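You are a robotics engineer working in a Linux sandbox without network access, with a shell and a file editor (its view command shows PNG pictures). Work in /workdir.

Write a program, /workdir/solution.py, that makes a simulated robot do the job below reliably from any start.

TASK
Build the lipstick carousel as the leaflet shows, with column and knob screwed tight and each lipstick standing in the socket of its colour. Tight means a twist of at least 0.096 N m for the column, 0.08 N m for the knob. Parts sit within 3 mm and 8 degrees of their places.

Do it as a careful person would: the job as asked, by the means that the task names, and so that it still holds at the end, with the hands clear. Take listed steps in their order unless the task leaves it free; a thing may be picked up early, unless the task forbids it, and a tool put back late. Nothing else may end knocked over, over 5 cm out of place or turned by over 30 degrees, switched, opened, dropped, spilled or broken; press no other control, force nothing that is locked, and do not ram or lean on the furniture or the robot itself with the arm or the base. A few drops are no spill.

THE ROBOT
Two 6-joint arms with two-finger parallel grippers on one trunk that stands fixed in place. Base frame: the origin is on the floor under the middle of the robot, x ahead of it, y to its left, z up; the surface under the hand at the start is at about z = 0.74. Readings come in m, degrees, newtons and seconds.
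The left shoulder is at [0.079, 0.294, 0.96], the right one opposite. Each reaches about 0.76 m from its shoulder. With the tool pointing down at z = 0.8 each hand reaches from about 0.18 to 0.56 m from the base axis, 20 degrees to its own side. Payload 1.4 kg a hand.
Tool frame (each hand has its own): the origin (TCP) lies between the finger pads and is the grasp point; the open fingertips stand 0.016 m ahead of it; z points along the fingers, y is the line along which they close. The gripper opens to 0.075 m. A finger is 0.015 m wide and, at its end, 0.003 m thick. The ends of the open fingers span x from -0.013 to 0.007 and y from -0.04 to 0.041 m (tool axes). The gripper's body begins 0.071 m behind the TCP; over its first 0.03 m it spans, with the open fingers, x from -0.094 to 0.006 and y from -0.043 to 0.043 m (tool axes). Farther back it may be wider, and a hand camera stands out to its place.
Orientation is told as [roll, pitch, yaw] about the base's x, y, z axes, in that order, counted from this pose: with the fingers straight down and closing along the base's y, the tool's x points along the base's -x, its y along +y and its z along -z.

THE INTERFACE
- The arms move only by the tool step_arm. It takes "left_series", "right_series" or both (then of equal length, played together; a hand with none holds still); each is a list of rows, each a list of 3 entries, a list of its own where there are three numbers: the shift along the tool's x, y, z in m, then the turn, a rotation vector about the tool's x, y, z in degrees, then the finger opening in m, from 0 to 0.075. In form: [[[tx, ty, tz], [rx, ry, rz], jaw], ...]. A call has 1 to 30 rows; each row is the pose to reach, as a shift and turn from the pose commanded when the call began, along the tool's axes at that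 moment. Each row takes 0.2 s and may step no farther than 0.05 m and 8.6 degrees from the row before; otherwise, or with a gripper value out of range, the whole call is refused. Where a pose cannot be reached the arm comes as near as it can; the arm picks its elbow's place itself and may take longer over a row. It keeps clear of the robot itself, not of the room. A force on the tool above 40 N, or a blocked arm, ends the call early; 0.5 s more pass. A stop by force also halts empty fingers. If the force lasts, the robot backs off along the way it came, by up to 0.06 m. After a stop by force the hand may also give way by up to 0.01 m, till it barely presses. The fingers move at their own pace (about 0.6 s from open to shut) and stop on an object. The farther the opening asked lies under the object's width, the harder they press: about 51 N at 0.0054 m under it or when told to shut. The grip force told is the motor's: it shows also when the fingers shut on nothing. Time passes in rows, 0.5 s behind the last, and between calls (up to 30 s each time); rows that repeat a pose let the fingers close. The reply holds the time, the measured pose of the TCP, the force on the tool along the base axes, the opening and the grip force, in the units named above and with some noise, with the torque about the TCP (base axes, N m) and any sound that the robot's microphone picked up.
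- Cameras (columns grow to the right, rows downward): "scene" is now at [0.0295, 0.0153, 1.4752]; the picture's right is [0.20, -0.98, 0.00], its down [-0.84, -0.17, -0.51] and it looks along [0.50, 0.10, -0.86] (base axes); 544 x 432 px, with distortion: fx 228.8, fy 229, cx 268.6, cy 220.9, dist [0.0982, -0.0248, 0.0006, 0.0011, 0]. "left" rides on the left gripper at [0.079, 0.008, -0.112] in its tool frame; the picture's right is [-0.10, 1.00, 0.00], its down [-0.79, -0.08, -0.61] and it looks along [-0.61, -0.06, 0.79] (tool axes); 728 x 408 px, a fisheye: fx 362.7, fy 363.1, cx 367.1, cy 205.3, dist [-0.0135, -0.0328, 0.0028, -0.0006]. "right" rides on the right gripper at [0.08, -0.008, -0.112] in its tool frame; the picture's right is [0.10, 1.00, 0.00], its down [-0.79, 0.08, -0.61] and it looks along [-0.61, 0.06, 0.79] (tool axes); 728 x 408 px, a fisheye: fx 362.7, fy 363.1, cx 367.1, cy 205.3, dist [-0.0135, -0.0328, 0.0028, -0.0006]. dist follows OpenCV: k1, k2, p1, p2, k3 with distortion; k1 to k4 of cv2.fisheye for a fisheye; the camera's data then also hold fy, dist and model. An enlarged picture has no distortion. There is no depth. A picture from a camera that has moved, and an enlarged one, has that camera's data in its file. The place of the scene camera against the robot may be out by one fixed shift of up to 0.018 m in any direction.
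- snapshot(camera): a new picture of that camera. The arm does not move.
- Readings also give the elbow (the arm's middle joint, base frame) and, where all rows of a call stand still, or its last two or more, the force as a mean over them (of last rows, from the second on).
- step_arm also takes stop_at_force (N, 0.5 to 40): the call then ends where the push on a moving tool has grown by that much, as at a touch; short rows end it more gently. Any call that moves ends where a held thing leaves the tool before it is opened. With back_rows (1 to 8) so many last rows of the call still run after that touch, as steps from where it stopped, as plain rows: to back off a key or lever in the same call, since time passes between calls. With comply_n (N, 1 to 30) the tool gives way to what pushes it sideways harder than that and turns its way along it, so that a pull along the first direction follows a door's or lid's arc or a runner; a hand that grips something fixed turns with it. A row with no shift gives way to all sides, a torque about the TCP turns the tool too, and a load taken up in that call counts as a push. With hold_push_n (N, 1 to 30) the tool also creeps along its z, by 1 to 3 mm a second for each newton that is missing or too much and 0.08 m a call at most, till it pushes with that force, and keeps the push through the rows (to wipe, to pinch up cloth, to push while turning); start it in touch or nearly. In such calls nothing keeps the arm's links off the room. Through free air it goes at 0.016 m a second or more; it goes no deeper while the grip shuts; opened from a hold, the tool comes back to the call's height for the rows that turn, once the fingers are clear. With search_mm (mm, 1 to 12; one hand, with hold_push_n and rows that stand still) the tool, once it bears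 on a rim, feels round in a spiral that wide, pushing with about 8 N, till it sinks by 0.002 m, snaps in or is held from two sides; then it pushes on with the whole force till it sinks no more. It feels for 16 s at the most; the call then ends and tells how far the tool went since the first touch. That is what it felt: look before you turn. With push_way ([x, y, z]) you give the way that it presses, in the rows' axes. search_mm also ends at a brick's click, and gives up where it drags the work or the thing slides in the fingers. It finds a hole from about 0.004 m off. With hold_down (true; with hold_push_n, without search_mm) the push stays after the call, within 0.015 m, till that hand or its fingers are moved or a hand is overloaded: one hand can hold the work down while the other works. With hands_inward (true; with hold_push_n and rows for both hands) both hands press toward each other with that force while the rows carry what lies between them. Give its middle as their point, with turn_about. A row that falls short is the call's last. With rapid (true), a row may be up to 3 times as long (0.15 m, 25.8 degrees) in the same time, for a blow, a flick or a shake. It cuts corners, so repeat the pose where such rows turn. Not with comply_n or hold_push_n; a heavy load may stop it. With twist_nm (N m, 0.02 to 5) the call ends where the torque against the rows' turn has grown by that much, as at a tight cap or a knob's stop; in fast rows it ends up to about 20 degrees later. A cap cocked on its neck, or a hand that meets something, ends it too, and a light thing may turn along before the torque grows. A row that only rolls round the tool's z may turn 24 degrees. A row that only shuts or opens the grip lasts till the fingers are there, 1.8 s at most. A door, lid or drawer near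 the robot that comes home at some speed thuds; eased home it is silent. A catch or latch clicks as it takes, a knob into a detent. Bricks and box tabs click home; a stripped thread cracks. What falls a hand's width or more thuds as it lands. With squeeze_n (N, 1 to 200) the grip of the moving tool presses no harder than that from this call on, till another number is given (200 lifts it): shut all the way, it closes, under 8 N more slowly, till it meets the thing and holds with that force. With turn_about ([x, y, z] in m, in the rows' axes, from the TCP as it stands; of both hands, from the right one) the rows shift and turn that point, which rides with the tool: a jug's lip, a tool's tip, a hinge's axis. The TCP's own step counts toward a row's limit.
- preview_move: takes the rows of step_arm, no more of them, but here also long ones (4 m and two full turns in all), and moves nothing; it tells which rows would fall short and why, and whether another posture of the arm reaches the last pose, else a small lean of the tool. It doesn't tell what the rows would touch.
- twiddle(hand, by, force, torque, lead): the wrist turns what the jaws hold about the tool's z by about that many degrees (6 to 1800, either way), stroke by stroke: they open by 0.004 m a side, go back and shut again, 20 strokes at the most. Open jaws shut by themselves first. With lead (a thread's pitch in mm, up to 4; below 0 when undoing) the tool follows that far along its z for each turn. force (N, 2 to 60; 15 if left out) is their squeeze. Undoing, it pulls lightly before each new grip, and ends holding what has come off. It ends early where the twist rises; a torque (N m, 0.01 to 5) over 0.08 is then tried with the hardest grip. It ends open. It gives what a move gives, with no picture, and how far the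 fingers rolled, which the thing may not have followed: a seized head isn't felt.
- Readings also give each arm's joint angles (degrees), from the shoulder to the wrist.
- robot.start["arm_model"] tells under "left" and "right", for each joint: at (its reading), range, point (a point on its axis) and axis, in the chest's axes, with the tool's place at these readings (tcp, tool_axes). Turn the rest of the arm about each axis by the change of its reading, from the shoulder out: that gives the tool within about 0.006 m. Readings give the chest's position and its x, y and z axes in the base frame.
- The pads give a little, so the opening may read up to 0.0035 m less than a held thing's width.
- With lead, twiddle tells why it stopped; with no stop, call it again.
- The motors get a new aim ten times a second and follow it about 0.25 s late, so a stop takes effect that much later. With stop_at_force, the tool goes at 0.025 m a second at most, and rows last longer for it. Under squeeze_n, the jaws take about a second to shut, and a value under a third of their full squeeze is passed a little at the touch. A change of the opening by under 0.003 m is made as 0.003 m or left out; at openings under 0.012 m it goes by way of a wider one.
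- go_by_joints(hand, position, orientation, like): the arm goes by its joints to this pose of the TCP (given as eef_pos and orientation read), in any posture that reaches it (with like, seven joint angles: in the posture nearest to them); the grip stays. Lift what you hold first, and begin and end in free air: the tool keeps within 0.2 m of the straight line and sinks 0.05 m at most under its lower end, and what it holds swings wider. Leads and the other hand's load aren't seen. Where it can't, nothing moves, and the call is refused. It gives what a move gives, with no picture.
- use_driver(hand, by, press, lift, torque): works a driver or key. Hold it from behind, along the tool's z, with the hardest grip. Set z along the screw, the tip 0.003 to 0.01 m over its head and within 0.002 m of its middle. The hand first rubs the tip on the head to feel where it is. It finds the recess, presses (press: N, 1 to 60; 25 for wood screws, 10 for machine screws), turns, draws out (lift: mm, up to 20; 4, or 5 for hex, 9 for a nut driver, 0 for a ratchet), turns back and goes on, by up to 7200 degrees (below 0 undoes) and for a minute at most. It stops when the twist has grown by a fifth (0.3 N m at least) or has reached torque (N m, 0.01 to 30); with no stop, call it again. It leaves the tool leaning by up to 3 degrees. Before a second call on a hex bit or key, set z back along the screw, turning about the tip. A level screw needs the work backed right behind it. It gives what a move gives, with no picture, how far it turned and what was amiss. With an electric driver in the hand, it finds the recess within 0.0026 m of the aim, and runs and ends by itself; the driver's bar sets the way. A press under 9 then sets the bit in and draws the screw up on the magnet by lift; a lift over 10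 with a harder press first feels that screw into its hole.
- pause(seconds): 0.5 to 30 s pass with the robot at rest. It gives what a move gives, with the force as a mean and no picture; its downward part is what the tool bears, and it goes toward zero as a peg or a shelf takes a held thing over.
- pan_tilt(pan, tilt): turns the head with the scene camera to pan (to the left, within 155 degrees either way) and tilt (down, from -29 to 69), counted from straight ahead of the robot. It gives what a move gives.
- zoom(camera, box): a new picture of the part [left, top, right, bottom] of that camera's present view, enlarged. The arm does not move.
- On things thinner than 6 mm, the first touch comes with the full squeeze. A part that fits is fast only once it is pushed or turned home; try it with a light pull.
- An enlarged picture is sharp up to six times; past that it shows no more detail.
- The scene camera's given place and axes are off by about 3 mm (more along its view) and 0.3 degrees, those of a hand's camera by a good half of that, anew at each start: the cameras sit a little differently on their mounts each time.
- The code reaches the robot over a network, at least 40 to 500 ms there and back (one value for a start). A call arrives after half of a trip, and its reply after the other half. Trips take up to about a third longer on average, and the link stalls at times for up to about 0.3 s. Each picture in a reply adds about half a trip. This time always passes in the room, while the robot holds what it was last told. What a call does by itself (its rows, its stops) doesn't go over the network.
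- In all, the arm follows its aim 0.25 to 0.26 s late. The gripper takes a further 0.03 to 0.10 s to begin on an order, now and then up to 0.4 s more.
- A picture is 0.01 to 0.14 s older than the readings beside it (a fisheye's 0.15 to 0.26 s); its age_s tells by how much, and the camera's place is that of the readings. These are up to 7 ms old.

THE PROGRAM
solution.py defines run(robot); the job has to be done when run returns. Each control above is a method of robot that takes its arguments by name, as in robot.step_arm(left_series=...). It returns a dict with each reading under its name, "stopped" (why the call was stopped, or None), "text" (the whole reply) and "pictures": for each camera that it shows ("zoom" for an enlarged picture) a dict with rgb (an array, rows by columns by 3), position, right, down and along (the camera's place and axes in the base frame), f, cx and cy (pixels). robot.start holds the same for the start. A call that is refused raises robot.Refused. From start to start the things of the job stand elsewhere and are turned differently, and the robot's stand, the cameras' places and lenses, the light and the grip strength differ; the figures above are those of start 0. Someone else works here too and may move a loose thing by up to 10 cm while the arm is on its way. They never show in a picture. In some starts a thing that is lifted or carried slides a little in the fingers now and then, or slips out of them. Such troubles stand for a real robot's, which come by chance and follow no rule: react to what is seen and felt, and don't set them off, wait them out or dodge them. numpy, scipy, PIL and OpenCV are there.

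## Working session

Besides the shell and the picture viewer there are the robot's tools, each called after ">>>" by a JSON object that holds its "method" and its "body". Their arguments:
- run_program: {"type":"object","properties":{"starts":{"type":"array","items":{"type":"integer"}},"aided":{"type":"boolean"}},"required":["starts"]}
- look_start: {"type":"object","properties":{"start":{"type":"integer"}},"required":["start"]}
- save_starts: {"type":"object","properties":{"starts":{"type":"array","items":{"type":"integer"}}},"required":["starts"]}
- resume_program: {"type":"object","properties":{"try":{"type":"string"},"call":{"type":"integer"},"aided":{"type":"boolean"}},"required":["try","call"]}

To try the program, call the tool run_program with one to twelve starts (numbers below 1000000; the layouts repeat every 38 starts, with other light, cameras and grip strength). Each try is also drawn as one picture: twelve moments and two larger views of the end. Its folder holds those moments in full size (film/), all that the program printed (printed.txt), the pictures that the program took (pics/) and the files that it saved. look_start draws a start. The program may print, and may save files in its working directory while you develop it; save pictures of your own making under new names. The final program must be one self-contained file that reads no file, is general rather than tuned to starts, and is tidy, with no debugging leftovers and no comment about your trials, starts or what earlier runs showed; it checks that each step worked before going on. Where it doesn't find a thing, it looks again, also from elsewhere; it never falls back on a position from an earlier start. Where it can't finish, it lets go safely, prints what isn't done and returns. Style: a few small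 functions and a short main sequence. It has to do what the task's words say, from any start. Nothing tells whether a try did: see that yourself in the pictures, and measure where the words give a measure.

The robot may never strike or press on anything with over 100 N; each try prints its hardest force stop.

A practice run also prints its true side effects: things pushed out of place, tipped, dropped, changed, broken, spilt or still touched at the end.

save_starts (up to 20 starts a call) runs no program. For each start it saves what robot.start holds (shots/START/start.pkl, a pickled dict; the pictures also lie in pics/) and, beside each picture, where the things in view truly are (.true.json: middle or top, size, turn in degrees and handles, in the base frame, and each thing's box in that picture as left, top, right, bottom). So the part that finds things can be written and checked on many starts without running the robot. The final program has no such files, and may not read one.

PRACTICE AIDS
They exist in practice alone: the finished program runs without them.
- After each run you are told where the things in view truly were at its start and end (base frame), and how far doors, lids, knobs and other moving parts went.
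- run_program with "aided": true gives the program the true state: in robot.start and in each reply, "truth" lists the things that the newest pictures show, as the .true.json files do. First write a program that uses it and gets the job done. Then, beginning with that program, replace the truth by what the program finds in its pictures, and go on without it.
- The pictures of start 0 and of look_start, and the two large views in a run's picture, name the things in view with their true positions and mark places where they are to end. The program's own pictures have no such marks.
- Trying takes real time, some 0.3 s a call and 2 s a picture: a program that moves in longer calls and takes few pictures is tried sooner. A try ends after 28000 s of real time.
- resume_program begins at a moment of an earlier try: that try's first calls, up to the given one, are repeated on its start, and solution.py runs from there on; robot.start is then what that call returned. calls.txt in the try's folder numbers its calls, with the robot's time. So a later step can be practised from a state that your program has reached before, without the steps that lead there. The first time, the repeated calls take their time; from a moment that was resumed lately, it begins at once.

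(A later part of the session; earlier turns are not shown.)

```bash
cd /workdir; cat src/68_* src/70_*
```

```text
# ---------------------------------------------------------------- planning a part's way

class Seat:
    """Where a part may be put: poses told from the part that bears it, and how deep it goes in."""

    def __init__(self, base, places, depth=0.0):
        self.base, self.depth, self.rise = base, depth, max(depth + 18 * MM, 30 * MM)
        self.own_places = places.reshape(-1, 4, 4)

    @property
    def places(self):
        return self.base.pose @ self.own_places

    def nearest(self, T):
        return self.places[norm(gap(self.places, T) * np.repeat([0.03, 1], 3), axis=1).argmin()]

    def has(self, part):
        """Whether a part stands in this seat."""
        tilt, off = norm((part.pose - self.nearest(part.pose))[:3, 2:], axis=0)
        return tilt < 8 * DEG and off < 2.8 * MM


GROUND = Part(None, "built", HERE)
CAROUSEL = (Shape().tube(78, 0, 90).tube(58, 0, 183), HERE)
# On the post, in millimetres: the height at which a part comes to rest, and how far it sinks to it.
ON_POST = {RING: (16, 50), LOWER_TIER: (24, 42), COLUMN: (60, 6), UPPER_TIER: (106, 36), KNOB: (140, 2)}
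TIGHT = {COLUMN: 56 * MM, KNOB: 131 * MM}
PITCH = 1.5 * MM
ROWS_A_TURN = 48
DETOUR = 2.0


def free_slots(bench, divider, base, slots, depth):
    """Those of the slots that no other divider fills, as a seat."""
    others = [thing for thing in bench.things(divider) if thing[0] is DIVIDER.shape]
    free = clearance(carry(base.pose @ slots, 30 * MM * Z), others) > 10 * MM
    return Seat(base, slots[free][:, None] @ turns(360, 180), depth)


def seat_for(bench, part):
    """A part's seat in the carousel. Till the collars are read, a lipstick's is only near its true one."""
    kind = part.kind
    if kind is DIVIDER:
        return free_slots(bench, part, bench.part(LOWER_TIER), turns(360, 90) @ shift(45 * MM, 0, 5 * MM), 10 * MM)
    if kind in bench.sockets:
        return Seat(bench.part(UPPER_TIER), shift(*bench.sockets[kind], 5 * MM) @ turns(360, ROUND), 17 * MM)
    height, depth = ON_POST.get(kind, (111, 17))
    return Seat(bench.part(FOOT), shift(z=height * MM) @ turns(360, ROUND), depth * MM)


def stations(bench, part):
    """Poses in which a part can be set down, on free spots well within reach."""
    kind, things = part.kind, bench.things(part) + [CAROUSEL]
    x, y = grid(np.arange(-0.165, 0.1, 0.015), np.arange(-0.42, 0.43, 0.015)).T
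    spots = np.column_stack([x, y, np.where(beyond_board(x, y) > 0, TABLE, 0)])[np.abs(beyond_board(x, y)) > kind.size]
    disc = np.vstack([(kind.size + 6 * MM) * share * circle(20) for share in (0.3, 0.65, 1)]) + 4 * MM * Z
    spots = spots[clearance(spots[:, None] + disc, things).min(1) > 3.5 * MM]
    room = clearance(spots + 25 * MM * Z, things[2:], kind.size + 60 * MM) + RANDOM.uniform(0, 10 * MM, len(spots))
    awkward = [np.abs(norm((spots - arm.shoulder[:3, 3])[:, :2], axis=1) - 0.34) for arm in bench.arms]
    chosen = list({spot for some in awkward for spot in peaks(spots, room - 0.5 * some, 4, 0.07)})
    rests = np.concatenate([turns(360, 30) @ kind.postures[-1][0], STANDING])
    return (pose(at=spots[chosen])[:, None] @ rests).reshape(-1, 4, 4)


def best(found):
    return max(found, key=lambda move: move.merit, default=None)


def best_move(bench, part, seat):
    """The best way for one of the arms to take a part straight to a seat, or None."""
    ways = grips_for(part.kind), part.kind.alike(part.pose), seat.places, bench.things(part), seat.rise
    return best(move for arm in bench.arms for move in moves(arm, *ways))


def best_place(bench, arm, seat, wish=HERE):
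    """The place in a seat to which the arm can bring what it holds, if it can the one wished for, or None."""
    grips = np.array([(arm.grip, arm.span, 0)], GRIP)
    access = Access(arm, grips, seat.places, bench.things(), seat.rise)
    access.confirm(grips["merit"])
    if access.merits.max(initial=NO_WAY) == NO_WAY:
        return None
    return seat.places[(access.merits[0] + 20 * (seat.places == seat.nearest(wish)).all((1, 2))).argmax()]


def best_detour(bench, part, seat):
    """The first move of the best way to a seat by way of stations, with the whole way's merit."""
    kind, things, stops = part.kind, bench.things(part), stations(bench, part)
    grips, edges = RANDOM.permutation(grips_for(kind))[:300], NO_WAY
    for arm in bench.arms:
        accesses = [Access(arm, grips, kind.alike(T), things + [CAROUSEL], LIFT) for T in stops]
        for ends in ((kind.alike(part.pose), things, LIFT), (seat.places, things, seat.rise)):
            accesses.append(Access(arm, grips, *ends))
            accesses[-1].confirm(grips["merit"], 4000)
        merits = np.array([access.merits.max(1) for access in accesses]) + grips["merit"] / 2
        edges = np.maximum(edges, (merits[:, None] + merits).max(2))
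    first, edges[-2] = edges[-2, :-2].copy(), NO_WAY
    rest = -dijkstra(DETOUR - edges.T, indices=len(stops) + 1)[:-2]
    found = []
    for stop in np.argsort(-first - rest)[:8]:
        if first[stop] + rest[stop] > NO_WAY and len(found) < 3:
            move = best_move(bench, part, Seat(GROUND, kind.alike(stops[stop])))
            found += [move._replace(merit=move.merit + rest[stop])] if move else []
    return best(found)


def best_handover(bench, divider, seat):
    """The best two moves by which one hand lifts a divider and the other takes it on to a seat, or None."""
    things, found = bench.things(divider), []
    for giver, side in zip(bench.arms, (-1, 1)):
        x, y, yaw, lean = grid([0.32, 0.38], [-0.05, 0.05], [-30, 0, 30], [35, 50]).T
        meetings = bench.base @ shift(x, y, 0.94) @ spin(Z, yaw * DEG) @ spin(X, -side * lean * DEG)
        starts = DIVIDER.alike(divider.pose)
        for first in moves(giver, passing_grips(), starts, np.concatenate(meetings[:, None] @ turns(360, 180)), things, 0)[:4]:
            busy = giver.body(first.goal @ first.grip["tool"], gripper_balls(first.grip["width"]))
            second = moves(bench.other(giver), grips_for(DIVIDER), DIVIDER.alike(first.goal)[:2], seat.places,
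                           things + [busy], seat.rise)
            found += [(first, move) for move in second[:1]]
    return max(found, key=lambda pair: pair[0].merit + pair[1].merit, default=None)


def in_the_way(bench, part):
    """Whether the finished carousel would touch a part, or hinder the hands from taking it."""
    kind, things = part.kind, bench.things(part) + [CAROUSEL]
    room = room_for(kind.skin, part.pose, [CAROUSEL], 0.1)
    if not 8 * MM < room < 0.09:
        return room < 0.09
    for arm in bench.arms:
        access = Access(arm, grips_for(kind), kind.alike(part.pose), things, LIFT)
        access.confirm(access.grips["merit"])
        if (access.merits.max(1) + access.grips["merit"]).max() > -2:
            return False
    return True


def longest_run(good):
    """The indices of the longest unbroken run of good places round a circle."""
    order = np.roll(np.arange(len(good)), -np.argmin(good))
    return max(np.split(order, np.flatnonzero(~good[order])), key=len)[1:]


def best_stroke(bench, part):
    """The arm and the grip that can turn a part farthest clockwise, and the tool's way, told from the part."""
    places = shift(z=TIGHT[part.kind] - part.pose[2, 3]) @ part.pose @ turns(-360, -360 / ROWS_A_TURN)
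    grips, options = grips_for(part.kind), []
    grips = grips[(grips["width"] > 22 * MM) & (grips["tool"][:, 2, 2] < -np.cos(35 * DEG))]
    grips = RANDOM.permutation(grips)[:150]
    for arm in bench.arms:
        access = Access(arm, grips, places, bench.things(part), 0)
        access.confirm(grips["merit"], access.merits.size)
        for grip, merits in zip(grips, access.merits):
            run = longest_run(merits > -2.5)
            if len(run) > 8:
                merit = 3 * np.log(len(run)) + grip["merit"] + merits[run].mean()
                options.append((merit, arm, grip["width"], inv(places[0]) @ places[run] @ grip["tool"]))
    if not options:
        raise Trouble(f"no hand can turn the {part.kind.name}")
    return max(options, key=lambda option: option[0])[1:]
# ---------------------------------------------------------------- taking, putting and screwing

SQUEEZE = 40
FIRM = 0.15


def pinch(arm, squeeze):
    arm.jaws(0, squeeze_n=squeeze)
    if not -min(3.5 * MM, 0.7 * arm.span) < arm.width - arm.span < 3 * MM:
        raise Trouble("the fingers did not find the part")


def lift(bench, arm):
    """Lifts what the hand has just pinched, well clear of the post; a divider is first righted in its slot."""
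    held = arm.held
    if arm.part.kind is DIVIDER and held[2, 2] > np.cos(10 * DEG):
        held = frame(Z, carry(held, 5 * MM * Z), held[:3, 0]) @ shift(z=-5 * MM)
    on_post = norm((held - bench.part(FOOT).pose)[:2, 3]) < 15 * MM and held[2, 3] < 0.12
    tool, lifted = held @ arm.grip, shift(z=LIFT * (2 if on_post else 1)) @ held @ arm.grip
    arm.drive([*between(arm.tool, tool, 2 * MM, 2 * DEG), *between(tool, lifted, 8 * MM)])


def take(bench, part, move, deeper=0.0):
    """Looks at a part from close by, pinches it and lifts it; the other hand lets go of it if it has it."""
    arm, grip, part.pose = move.arm, move.grip["tool"], move.start
    arm.span, arm.opening = move.grip["width"], move.grip["width"] + SPARE
    bench.travel(arm, part.pose @ grip @ BACK)
    see_part(bench, part, [bench.look(arm)], 1.5 * MM)
    if arm.miss(part.pose @ grip @ BACK) > 9 * MM or bench.parts_that_are("lost"):
        raise Trouble("things have moved")
    part.state, grip = "lost", grip @ shift(z=deeper)
    arm.move(part.pose @ grip @ shift(z=-22 * MM), 10 * MM)
    arm.move(part.pose @ grip, 6 * MM, touch=deeper > 0)
    if not deeper and arm.miss(part.pose @ grip) > 1.2 * MM:
        arm.move(part.pose @ grip)
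    pinch(arm, SQUEEZE)
    off = gap(HERE, inv(part.pose @ grip) @ arm.tool)
    arm.part, arm.grip, part.state = part, grip @ pose(off[:3] * Y, off[3:] * (X + Z)), "held"
    if bench.other(arm).part:
        let_go(bench.other(arm))
    lift(bench, arm)


def touch_down(arm, tool, drops):
    """Lowers the tool step by step from a pose till it falls behind. Returns how far it has sunk."""
    for drop in drops:
        arm.drive([shift(z=-drop) @ tool], touch=True)
        sunk = (tool - arm.tool)[2, 3]
        if sunk < drop - 2.2 * MM:
            break
    return sunk


def feel_in(arm, mouth, depth, ways):
    """Dabs the held part on and round the mouth of its seat, given as a pose of the tool, till it
    slips in. ways are the two level directions in which to try.

    A shallow seat is told from its rim by first touching down beside it.
    """
    beside = pose(at=4 * MM * unit(np.cross(Z, (mouth - arm.shoulder)[:3, 3])) * (depth < 7 * MM)) @ mouth
    for height in (11, 7.5, 4):
        arm.move(shift(z=height * MM) @ beside, 6 * MM)
    rim = touch_down(arm, beside, np.arange(1.5, 9, 1.5) * MM) if depth < 7 * MM else 0
    row = np.arange(-10, 1)
    stir = 1.8 * MM * np.sin(2 * np.pi * row[:, None] / [5, 7])
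    sunk = rim + np.interp(row, [-10, -8, 0], [-4.5, -1, 3]) * MM
    for aside in np.vstack([[0, 0], 1.5 * MM * circle(5)[[0, 2, 4, 1, 3], :2], 3 * MM * circle(3)[:, :2]]):
        lifted = shift(z=3 * MM) @ arm.tool
        arm.drive([lifted, *pose(at=(aside + stir) @ ways - np.outer(sunk, Z)) @ mouth], rest=0, touch=True)
        drops = rim + np.arange(4.5 * MM, min(depth + 3.5 * MM, 8 * MM), 3 * MM)
        if touch_down(arm, pose(at=aside @ ways) @ mouth, drops) > rim + min(0.55 * depth, 5 * MM):
            off = (arm.tool - mouth)[:3, 3] @ ways.T @ ways - rim * Z
            arm.grip = inv(pose(at=-off) @ arm.held) @ arm.tool
            return True
    return False


def slip_in(arm, goal, depth):
    return feel_in(arm, shift(z=depth) @ goal @ arm.grip, depth, np.array([X, Y]))


def tip_in(arm, goal, depth):
    """Sets one corner of the held divider into its slot, draws it to the slot's end and rights it."""
    def tipped(end, inward, sunk, angle, aside=0.0):
        corner = shift(end * (25 - inward) * MM, aside, depth - sunk * MM)
        return goal @ corner @ spin(Y, end * angle * DEG) @ shift(-end * 25 * MM) @ arm.grip

    ends = np.array([-1, 1])
    end = ends[np.argmax(np.minimum(arm.reach(tipped(ends, 5, 0, 10)), 3 * DEG) + ends * arm.grip[0, 3] / 10)]
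    if not feel_in(arm, tipped(end, 5, 0, 10), depth, np.array([goal[:3, 1], 0 * Y])):
        return False
    row = np.arange(-21, 1)
    inward, angle = np.interp(row, [-21, -17, -4, 0], [5, -3, -3, 0]), np.interp(row, [-16, -4], [10, 0])
    arm.drive(tipped(end, inward, 6, angle, 1.2 * MM * np.sin(2 * np.pi * row / 5)), rest=0, touch=True)
    return touch_down(arm, tipped(end, 0, 0, 0), [6 * MM, 8.5 * MM]) > 5.5 * MM


def let_go(arm):
    """Lets a part come to rest between the barely opened fingers, then draws the hand back."""
    width, arm.part = arm.width + 1 * MM, None
    arm.jaws(width + 3 * MM, rest=5)
    arm.jaws(width + SPARE)
    arm.move(arm.tool @ BACK, 10 * MM)


def enter(bench, arm, seat, goal):
    """Lines the held part up over a seat and starts it in. Returns the place, and the arms that look on."""
    for _ in range(5):
        if arm.miss(shift(z=seat.rise) @ goal @ arm.grip) > 4 * MM:
            bench.travel(arm, shift(z=seat.rise) @ goal @ arm.grip)
        views = (bench.watch(arm, seat.rise) if seat.depth else []) + [bench.look(arm)]
        follow_carousel(bench, views)
        see_grip(bench, arm, views)
        goal = best_place(bench, arm, seat, goal)
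        if goal is None:
            break
        if arm.miss(shift(z=seat.rise) @ goal @ arm.grip) < 9 * MM:
            if not seat.depth:
                arm.move(shift(z=8 * MM) @ goal @ arm.grip, 6 * MM)
            if not seat.depth or (tip_in if arm.part.kind is DIVIDER else slip_in)(arm, goal, seat.depth):
                return goal, [view.arm for view in views]
            arm.move(shift(z=seat.rise) @ goal @ arm.grip, 6 * MM)
    raise Trouble(f"the {arm.part.kind.name} does not go in")


def put(bench, arm, seat, goal):
    """Brings the held part into a seat, lets go of it and sees where it has come to rest."""
    part = arm.part
    goal, lookers = enter(bench, arm, seat, goal)
    arm.move(goal @ arm.grip, 4 * MM, touch=True)
    part.state, part.pose, part.flat = "loose", goal, not seat.depth
    let_go(arm)
    views = [bench.look(looker) for looker in lookers]
    follow_carousel(bench, views)
    part.pose = seat.nearest(goal)
    if see_part(bench, part, views, 0.7 * MM, 0) < 0.6:
        part.pose = seat.nearest(goal)
        see_part(bench, part, views + [bench.look_at(part.middle, None, 0.22, views)], 0.7 * MM)


def set_down(bench, arm):
    """Puts a held divider back in the rack, or else the held part on a free spot, from as low as can be."""
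    part, arm.span = arm.part, arm.width + 1 * MM
    if room_for(part.kind.skin, arm.held, bench.things()) < 10 * MM:
        lift(bench, arm)
    if part.kind is DIVIDER:
        rack = free_slots(bench, part, GROUND, shift(*np.transpose(RACK) * MM), 12 * MM)
        goal = best_place(bench, arm, rack)
        with contextlib.suppress(Trouble):
            if goal is not None:
                return put(bench, arm, rack, goal)
    spots = np.concatenate([part.kind.alike(T) for T in stations(bench, part)])
    for drop in (0, 4, 10, 20, 40) if arm.holds() else ():
        goal = best_place(bench, arm, Seat(GROUND, shift(z=drop * MM) @ spots))
        if goal is not None:
            return put(bench, arm, Seat(GROUND, part.kind.alike(goal)), goal)
    raise Trouble(f"the {part.kind.name} has not been set down")


def turn(arm, way, squeeze, press):
    """Pinches at the first of these poses, turns through them pressing down, and goes back open.

    Returns the twist that the part put up at the end.
    """
    arm.settle(way[0], 1.5 * MM)
    pinch(arm, squeeze)
    sunk = np.minimum(np.arange(1, len(way) + 1) * 1.5 * MM, press)
    arm.drive(shift(z=-sunk) @ way, touch=True)
    loaded = arm.twist
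    arm.jaws(arm.span + SPARE)
    twist = loaded - arm.twist
    arm.drive(way[::-1])
    return twist


def wind_down(arm, part, way, rows):
    """Turns a part by so many rows of a way, with a grip that slips at the thread's end."""
    while rows > 0:
        steps = min(len(way) - 1, max(int(rows), 4))
        turn(arm, part.pose @ way[:steps + 1], 15, 2 * MM)
        sunk = min(PITCH * steps / ROWS_A_TURN, part.pose[2, 3] - TIGHT[part.kind])
        part.pose, rows = shift(z=-sunk) @ part.pose, rows - steps


def screw(bench, part):
    """Turns a part down its thread, then firmly till it is tight."""
    arm, arm.span, way = best_stroke(bench, part)
    arm.opening = arm.span + SPARE
    bench.travel(arm, part.pose @ way[0] @ BACK)
    follow_carousel(bench, [bench.look(arm)])
    rows = ROWS_A_TURN * (part.pose[2, 3] - TIGHT[part.kind]) / PITCH
    for squeeze in (25, 25, 30, 36, 45):
        wind_down(arm, part, way, rows + ROWS_A_TURN / 6)
        twist, rows = turn(arm, part.pose @ between(way[0], way[2], 1, 1.5 * DEG), squeeze, 4 * MM), ROWS_A_TURN / 4
        if twist > FIRM:
            break
    arm.move(arm.tool @ BACK, 10 * MM)
    views = [bench.look(arm)]
    follow_carousel(bench, views)
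    doubt = spread(0.3 * DEG, [0.5 * MM, 0.5 * MM, 3 * MM])
    proud = Fit(part.kind.shape, part.pose, doubt, views, bench.things(part), slop=0.25 * MM).pose[2, 3] - TIGHT[part.kind]
    if twist < FIRM or proud > 3 * MM:
        part.pose = shift(z=max(proud, 0)) @ part.pose
        raise Trouble(f"the {part.kind.name} is not tight")
```

```bash
cd /workdir; cat src/80_*; cat tools/devrun.py tools/xall.py tools/x12.py tools/build.py tools/off.py
```

```text
# ---------------------------------------------------------------- the job

def bring(bench, part, move, seat=None):
    """Carries out a move to a seat, or else to a station. Returns whether there was a move."""
    if move:
        take(bench, part, move)
        put(bench, move.arm, seat or Seat(GROUND, part.kind.alike(move.goal)), move.goal)
    return bool(move)


def hand_over(bench, divider, seat):
    """Brings a fallen divider into a seat by way of both hands. Returns whether there was a way."""
    first, second = best_handover(bench, divider, seat) or (None, None)
    if first:
        giver = first.arm
        take(bench, divider, first, 4 * MM)
        bench.travel(giver, first.goal @ giver.grip)
        see_grip(bench, giver, [bench.look(giver)])
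        divider.flat = False
        bring(bench, divider, second._replace(start=giver.held @ inv(first.goal) @ second.start), seat)
    return bool(first)


def advance(bench, part):
    """Brings a part into its seat, or to a station for a new grip. Returns whether there was a way."""
    seat = seat_for(bench, part)
    move = best_move(bench, part, seat)
    if part.kind is DIVIDER:
        return bring(bench, part, move, seat) or hand_over(bench, part, seat)
    detour = (not move or move.merit < -DETOUR - 0.5) and best_detour(bench, part, seat)
    if detour and (not move or detour.merit > move.merit):
        return bring(bench, part, detour)
    return bring(bench, part, move, seat)


def move_aside(bench, part):
    """Brings a part to a station from which it can get to its seat. Returns whether there was a way."""
    return part.kind is not DIVIDER and bring(bench, part, best_detour(bench, part, seat_for(bench, part)))


def make_room(bench, *parts):
    """Moves those of the parts aside that lie too near the carousel."""
    for part in parts:
        if part.state == "loose" and in_the_way(bench, part):
            move_aside(bench, part)


def unseated(bench, parts):
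    """Those of the parts that are not in their seats; the others count as built in from now on."""
    for part in parts:
        if part.state == "loose" and seat_for(bench, part).has(part):
            place = seat_for(bench, part).nearest(part.pose)
            part.state, part.pose = "built", frame(Z, place[:3, 3], part.pose[:3, 0])
    return [part for part in parts if part.state != "built"]


def build_in(bench, *parts):
    """Brings parts into their seats, in any order; a part that hinders them is moved aside."""
    for _ in range(7 * len(parts)):
        left = unseated(bench, parts)
        if not left:
            return
        loose = [part for part in left if part.state == "loose"]
        hinder = [other for other in bench.parts_that_are("loose")
                  if any(0 < norm(other.middle - part.middle) < part.kind.size + other.kind.size for part in loose)]
        if not any(advance(bench, part) for part in loose) and not any(move_aside(bench, part) for part in hinder):
            break
    raise Trouble(f"the {left[0].kind.name} is {'out of reach' if loose else 'not to be found'}")


def check(bench, *parts):
    """Looks at the carousel from all round, and puts back those of the parts that have left their seats."""
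    views = []
    for _ in range(3):
        views.append(bench.look_at(np.mean([part.middle for part in parts], 0), None, 0.25, views))
    follow_carousel(bench, views)
    for part in parts:
        if part.state == "built":
            with contextlib.suppress(Trouble):
                see_part(bench, part, views, 0.7 * MM, 0.3)
            unseated(bench, [part])
    find_lost(bench)
    build_in(bench, *parts)


def free_hands(bench):
    """Empties both hands; a part that has left the fingers is lost."""
    for arm in bench.arms:
        if arm.part and not arm.holds():
            arm.part.state, arm.part.pose, arm.part.flat = "lost", arm.held, False
        if arm.opening == 0 and not (arm.part and arm.holds()):
            let_go(arm)
    for arm in bench.arms:
        if arm.part:
            set_down(bench, arm)


def insist(bench, step, *parts):
    """Does a step; after trouble it frees the hands, finds what is lost and tries again."""
    for attempts_left in range(7 + 2 * len(parts), -1, -1):
        try:
            free_hands(bench)
            find_lost(bench)
            return step(bench, *parts)
        except (Trouble, ValueError, bench.robot.Refused):
            if not attempts_left:
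                raise
            for part in bench.parts_that_are("missing"):
                part.state = "lost" if part in parts else "missing"


def steps_for(bench):
    """The leaflet's steps in their order, after making room for them."""
    ring, lower, upper, column, knob = map(bench.part, (RING, LOWER_TIER, UPPER_TIER, COLUMN, KNOB))
    dividers, lipsticks = bench.parts[:4], list(map(bench.part, LIPSTICKS))
    return [(make_room, upper, column, knob, *lipsticks),
            (build_in, ring), (build_in, lower), (build_in, *dividers), (check, *dividers),
            (build_in, column), (screw, column), (build_in, upper), (build_in, knob), (screw, knob),
            (read_collars,), (build_in, *lipsticks), (check, *lipsticks)]


def run(robot):
    bench = Bench(robot)
    steps = steps_for(bench)
    try:
        bench.find_own_place()
        while steps:
            insist(bench, *steps[0])
            steps.pop(0)
    except (Trouble, ValueError, robot.Refused) as trouble:
        left = [f"{step.__name__.replace('_', ' ')} {part.kind.name}"
                for step, *parts in steps if step in (build_in, screw) for part in parts
                if step is screw or part.state != "built"]
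        print(f"Stopped because {trouble}. Not done: {', '.join(left) or 'the last check'}.")
    with contextlib.suppress(Trouble):
        free_hands(bench)
    for arm in bench.arms:
        with contextlib.suppress(Trouble):
            bench.park(arm)
# ---- development harness
import pickle, time, os, sys, traceback, json
np.set_printoptions(linewidth=200,suppress=True,precision=2)
LOG=open('log.txt','w')
def log(*a): print(*a,file=LOG,flush=True)
class Spy:
    def __init__(s,r): s.r=r; s.start=r.start; s.Refused=r.Refused; s.n=0; s.hist=[]; s.clock=0; s.pics=0; s.last=None
    def __getattr__(s,n):
        f=getattr(s.r,n)
        def g(**kw):
            r=f(**kw); s.n+=1; s.clock=r.get('clock',s.clock); s.last=r
            if n in('snapshot','zoom'): s.seen=r.get('truth'); s.pics+=1; s.hist.append(s.seen)
            if r.get('stopped'): log('   stopped',s.n,r['stopped'][11:].replace('the torque grew by the amount asked','torque')[:70].split(';')[0])
            return r
        return g
KINDS={k.name:k for k in [FOOT,RING,LOWER_TIER,UPPER_TIER,DIVIDER,COLUMN,KNOB]+LIPSTICKS}
class Pk(pickle.Pickler):
    def persistent_id(s,o):
        if isinstance(o,Kind): return o.name
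        if isinstance(o,Spy): return 'robot'
        if o is LEAFLET: return 'LEAFLET'
        if o is UNKNOWN_LEAFLET: return 'UNKNOWN_LEAFLET'
def checkpoint(bench,name,views=0):
    v=bench.views; bench.views=[dict(vars(w),maps={},arm=bench.arms.index(w.arm),rgb=cv2.imencode('.png',w.rgb)[1],masked=cv2.imencode('.png',w.masked)[1]) for w in v[len(v)-min(views,len(v)):]]
    st=dict(vars(bench),seen=getattr(bench.robot,'seen',None)); st['arms']=[dict(vars(a),calibration=vars(a.calibration),part=a.part and bench.parts.index(a.part),reply=None) for a in bench.arms]; st['parts']=[vars(p) for p in bench.parts]; st['n']=bench.robot.n
    with open(f'cp_{name}.pkl','wb') as f: Pk(f).dump(st)
    bench.views=v
def restore(robot,path):
    class U(pickle.Unpickler):
        def persistent_load(s,i): return robot if i=='robot' else KINDS.get(i) or globals()[i]
    st=U(open(path,'rb')).load(); b=Bench.__new__(Bench); robot.n=st.pop('n')
    def mk(c,d): o=c.__new__(c); o.__dict__.update(d); return o
    st['parts']=[mk(Part,d) for d in st['parts']]
    st['arms']=[mk(Arm,dict({'lag':np.zeros(6)}|d,calibration=mk(Calibration,d['calibration']),part=None if d['part'] is None else st['parts'][d['part']])) for d in st['arms']]
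    if len(st['parts'])<15: st['parts'].append(Part(FOOT,'built',np.eye(4)))
    st['views']=[mk(View,dict(d,arm=st['arms'][d['arm']],rgb=cv2.imdecode(d['rgb'],-1),masked=cv2.imdecode(d['masked'],-1))) for d in st['views']]
    robot.seen=st.pop('seen',None); st.setdefault('sockets',{}); b.__dict__.update(st); return b
def true_board(robot):
    o=[o for o in robot.start['truth'] if o['name']=='carousel foot'][0]
    return shift(*o['centre'][:2],.752)@spin(Z,(o['yaw']+90)*DEG)
def vs_truth(bench,kind,T):
    """estimate minus truth (mm), tilt est/true"""
    c=(T@kind.middle)[:3,3]; L=[o for o in (getattr(bench.robot,'seen',None) or []) if o['name'] in kind.name]
    if not L: return None
    Bi=inv(bench.TB); o=min(L,key=lambda o:norm(carry(Bi,o['centre'])-c))
    return ((c-carry(Bi,o['centre']))/MM).round(1).tolist(),round(float(np.degrees(np.arccos(np.clip(T[2,2],-1,1)))),1),o['tilt']
def keep(view,name): checkpoint(B,f'v{name}',1)
U=np.repeat([1/DEG,1/MM],3)
def r1(v,n=1): return str(np.round(v,n).tolist()).replace(' ','')
def tr(robot,*names): return ' '.join(f"{o['name'][-6:]}{r1(carry(inv(B.TB),o['centre'])/MM,0)}y{o['yaw']:.0f}t{o['tilt']}" for o in getattr(robot,'seen',None) or [] if any(n in o['name'] for n in names))
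def tilt(T): return round(np.degrees(np.arccos(np.clip(-T[2,2],-1,1))))
B=None
def hook(name,before=None,after=None):
    f=globals()[name]
    @functools.wraps(f)
    def g(*a,**k):
        c=before and before(*a,**k)
        try: r=f(*a,**k)
        except Trouble as e:
            if not getattr(e,'told',0): e.told=1; log(f' !! {name} call {B.robot.n}: {e}')
            raise
        after and after(r,c,*a,**k); return r
    globals()[name]=g
def trace(bench):
    global B; B=bench; R=bench.robot
    if 'truth' in R.start and not hasattr(bench,'TB'): bench.TB=true_board(R)
    F=lambda f:f'{f.share:.2f}/{f.total}'
    def begin(b,step,*p):
        if step is not make_room or p[0].kind is UPPER_TIER: checkpoint(b,str(R.n))
        if step is not make_room: log(f'## {b.step} {step.__name__} {p and p[0].kind.name} call {R.n} t {R.clock:.0f}')
    hook('insist',begin)
    hook('make_room',lambda b,p:(R.n,),lambda r,c,b,p:R.n>c[0] and log('   made room',p.kind.name))
    hook('find_lost',lambda b:[p for p in b.parts if p.state=='lost'],lambda r,c,b:c and log(f' found call {R.n}',[(p.kind.name[:6],p.state[0],p.pose is not None and r1(p.middle/MM,0),p.pose is not None and 180-tilt(p.pose),int(p.flat)) for p in c]))
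    hook('take',lambda b,p,m:log(f' take {p.kind.name} {m.arm.side} call {R.n} merit {m.merit:.1f} w {m.grip["width"]/MM:.0f} at {r1(m.grip["tool"][:3,3]/MM,0)} tilts {tilt(m.start@m.grip["tool"])} {tilt(m.goal@m.grip["tool"])} from {r1(m.start[:3,3]/MM,0)} to {r1(m.goal[:3,3]/MM,0)} {180-tilt(m.goal)}'))
    hook('pinch',None,lambda r,c,arm,s:abs(arm.width-arm.span+.001)>.0012 and log(f'   pinch {arm.width/MM:.1f}'))
    hook('see_grip',lambda b,a,v:(a.held,keep(v,R.n)),lambda f,c,b,a,v:log('   grip',r1(gap(c[0],a.held)*U),F(last[a.part.kind]),'' if v.located else 'UNLOCATED',vs_truth(B,a.part.kind,a.held) or ''))
    last={}
    hook('track',None,lambda f,c,k,*a:last.update({k:f}))
    dabs=[]
    hook('touch_down',None,lambda r,c,a,t,d:dabs.append(round(r/MM,1)))
    hook('feel_in',lambda a,*x:(dabs.clear(),a.grip),lambda r,c,a,m,d,w:log('   dabs',r1(dabs),r1(gap(a.tool@inv(c[1]),a.held)[3:]/MM)))
    hook('turn',None,lambda r,c,a,w,s,p,**k:k and (r or log('   firm no stop')))
    hook('see_part',lambda b,p,v,*a:(p.pose,checkpoint(b,f'v{R.n}',len(v))),lambda r,c,b,p,v,*a:log('   part',r1(gap(c[0],p.pose)*U),f'{r:.2f}/{len(v)*100}','' if v[-1].located else 'UNLOCATED',vs_truth(B,p.kind,p.pose) or ''))
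    def fc(r,c,b,v):
        p=max(c,key=lambda p:p.middle[2]); d=gap(c[p],p.pose)*U
        if last[p.kind].total and(not r or norm(d)>1.5 or last[p.kind].share<.55): log('   carousel',r,r1(d[2:5]),F(last[p.kind]),r1(p.pose[:2,3]/MM),tr(R,'foot'))
    hook('follow_carousel',lambda b,v:{p:p.pose for p in b.parts if p.state=='built' and p.kind in(FOOT,LOWER_TIER,UPPER_TIER)},fc)
    for n in('slip_in','tip_in'): hook(n,None,lambda r,c,a,g,d:r or log('   enter',r,r1(gap(HERE,inv(g)@a.held)*U),a.force))
    hook('let_go',lambda a:a.part and log('   let go',r1(gap(a.part.pose,a.held)*U),a.force))
    hook('best_stroke',None,lambda r,c,b,p:log(f' stroke {r[0].side} {7.5*(len(r[2])-1)} deg at {r1(r[1]["tool"][:3,3]/MM,0)} tilt {tilt(r[1]["tool"])}'))
    hook('screw',lambda b,p:log('   before',tr(R,p.kind.name)),lambda r,c,b,p:log('   screwed',tr(R,'foot','column','knob','tier')))
    hook('read_collars',None,lambda r,c,b:log('   sockets',{k.colour:int(norm(SOCKETS*MM-v,axis=1).argmin()) for k,v in b.sockets.items()}))
    hook('search',lambda b,s:checkpoint(b,f's{R.n}',24))
    told=set(); look=Bench.look; pic=Arm.picture
    def look2(b,arm):
        was=[p for p in b.parts if p.state=='loose']; v=look(b,arm)
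        for p in was:
            if p.state=='lost': log(f' !! call {R.n} gone: {p.kind.name}',vs_truth(b,p.kind,p.pose)); keep(v,R.n)
        if all(p.pose is not None for p in b.parts):
            for o in getattr(R,'seen',None) or []:
                c=carry(inv(b.TB),o['centre']); L=[((arm.held if arm.part is p else p.pose)@p.kind.middle)[:3,3] for p in b.parts if o['name'] in p.kind.name]
                key=(o['name'],*np.round(c/(6*MM)))
                if L and min(norm(c-m) for m in L)>4*MM and key not in told: told.add(key); log(f'   TRUTH call {R.n} {o["name"]} at {r1(c/MM,0)} t{o["tilt"]} off {min(norm(c-m) for m in L)/MM:.0f}')
        return v
    def pic2(a):
        n,T=R.n,a.tool; v=pic(a)
        if R.n>n+2: log(f'   creep call {n}',R.n-n-1,r1(gap(T,a.tool)*U))
        return v
    Bench.look=look2; Arm.picture=pic2
    for n in('put','set_down','build_in','free_hands','best_detour'): hook(n)
def verdict(b):
    if not b.robot.seen: return ''
    L=max(b.robot.hist[-4:],key=len); Bi=inv(b.TB); by=lambda n:[(carry(Bi,o['centre'])/MM,o) for o in L if o['name']==n]
    col=by('column')[0][0]; bad=[]
    for n,r,z,k in(('lower tier',0,39,1),('upper tier',0,118,1),('column',0,99,1),('knob',0,145,1),('divider',45,59,4),('lipstick',42,147,5)):
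        if len(by(n))!=k: bad.append(f'{len(by(n))} {n}')
        for c,o in by(n):
            if abs(norm((c-col)[:2])-r)>2 or abs(c[2]-z)>1.2 or o['tilt']>3: bad.append(f"{n} {r1(c-col*[1,1,0],0)} t{o['tilt']}")
    return f"{bad or 'OK'} foot {r1(col[:2],0)}"
def carry_on(bench,skip=0,stop=99):
    trace(bench); steps=[(globals()[s.__name__],*p) for s,*p in steps_for(bench)]
    try:
        if not skip and not hasattr(bench,'placed'): bench.find_own_place(); bench.placed=1
        for k,s in enumerate(steps):
            if skip<=k<stop: bench.step=k; insist(bench,*s)
        log('## DONE',bench.robot.n,bench.robot.clock); print('done',verdict(bench))
    except Trouble as e: print('trouble',bench.step,e)
    except Exception: log(traceback.format_exc()); print('CRASH',traceback.format_exc()[-300:])
    checkpoint(bench,'end')
    with contextlib.suppress(Trouble):
        free_hands(bench)
        for arm in bench.arms: bench.park(arm)
def run(robot):
    carry_on(Bench(Spy(robot)))
def run(robot):
    robot=Spy(robot); bench=restore(robot,'/workdir/runs/025_start3/cp_105.pkl'); carry_on(bench,12,20)
import glob,sys,os
os.chdir('/workdir')
parts=[open(f).read().strip('\n') for f in sorted(glob.glob('src/[0-9]*.py'))]
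code='\n\n\n'.join(parts)+'\n'
open('tools/core.py','w').write(code)
compile(code,'core.py','exec')
if len(sys.argv)>1:
    if sys.argv[1]=='final': open('solution.py','w').write(code)
    else: open('solution.py','w').write(code+'\n\n'+open('tools/devrun.py').read()+'\n'+open(sys.argv[1]).read())
print(len(code.splitlines()),'lines')
# offline access to checkpoints
import os,sys
sys.path.insert(0,'/workdir/tools')
from core import *
os.makedirs('/tmp/w',exist_ok=True); os.chdir('/tmp/w')
exec(open('/workdir/tools/devrun.py').read())
class Dummy: pass
```

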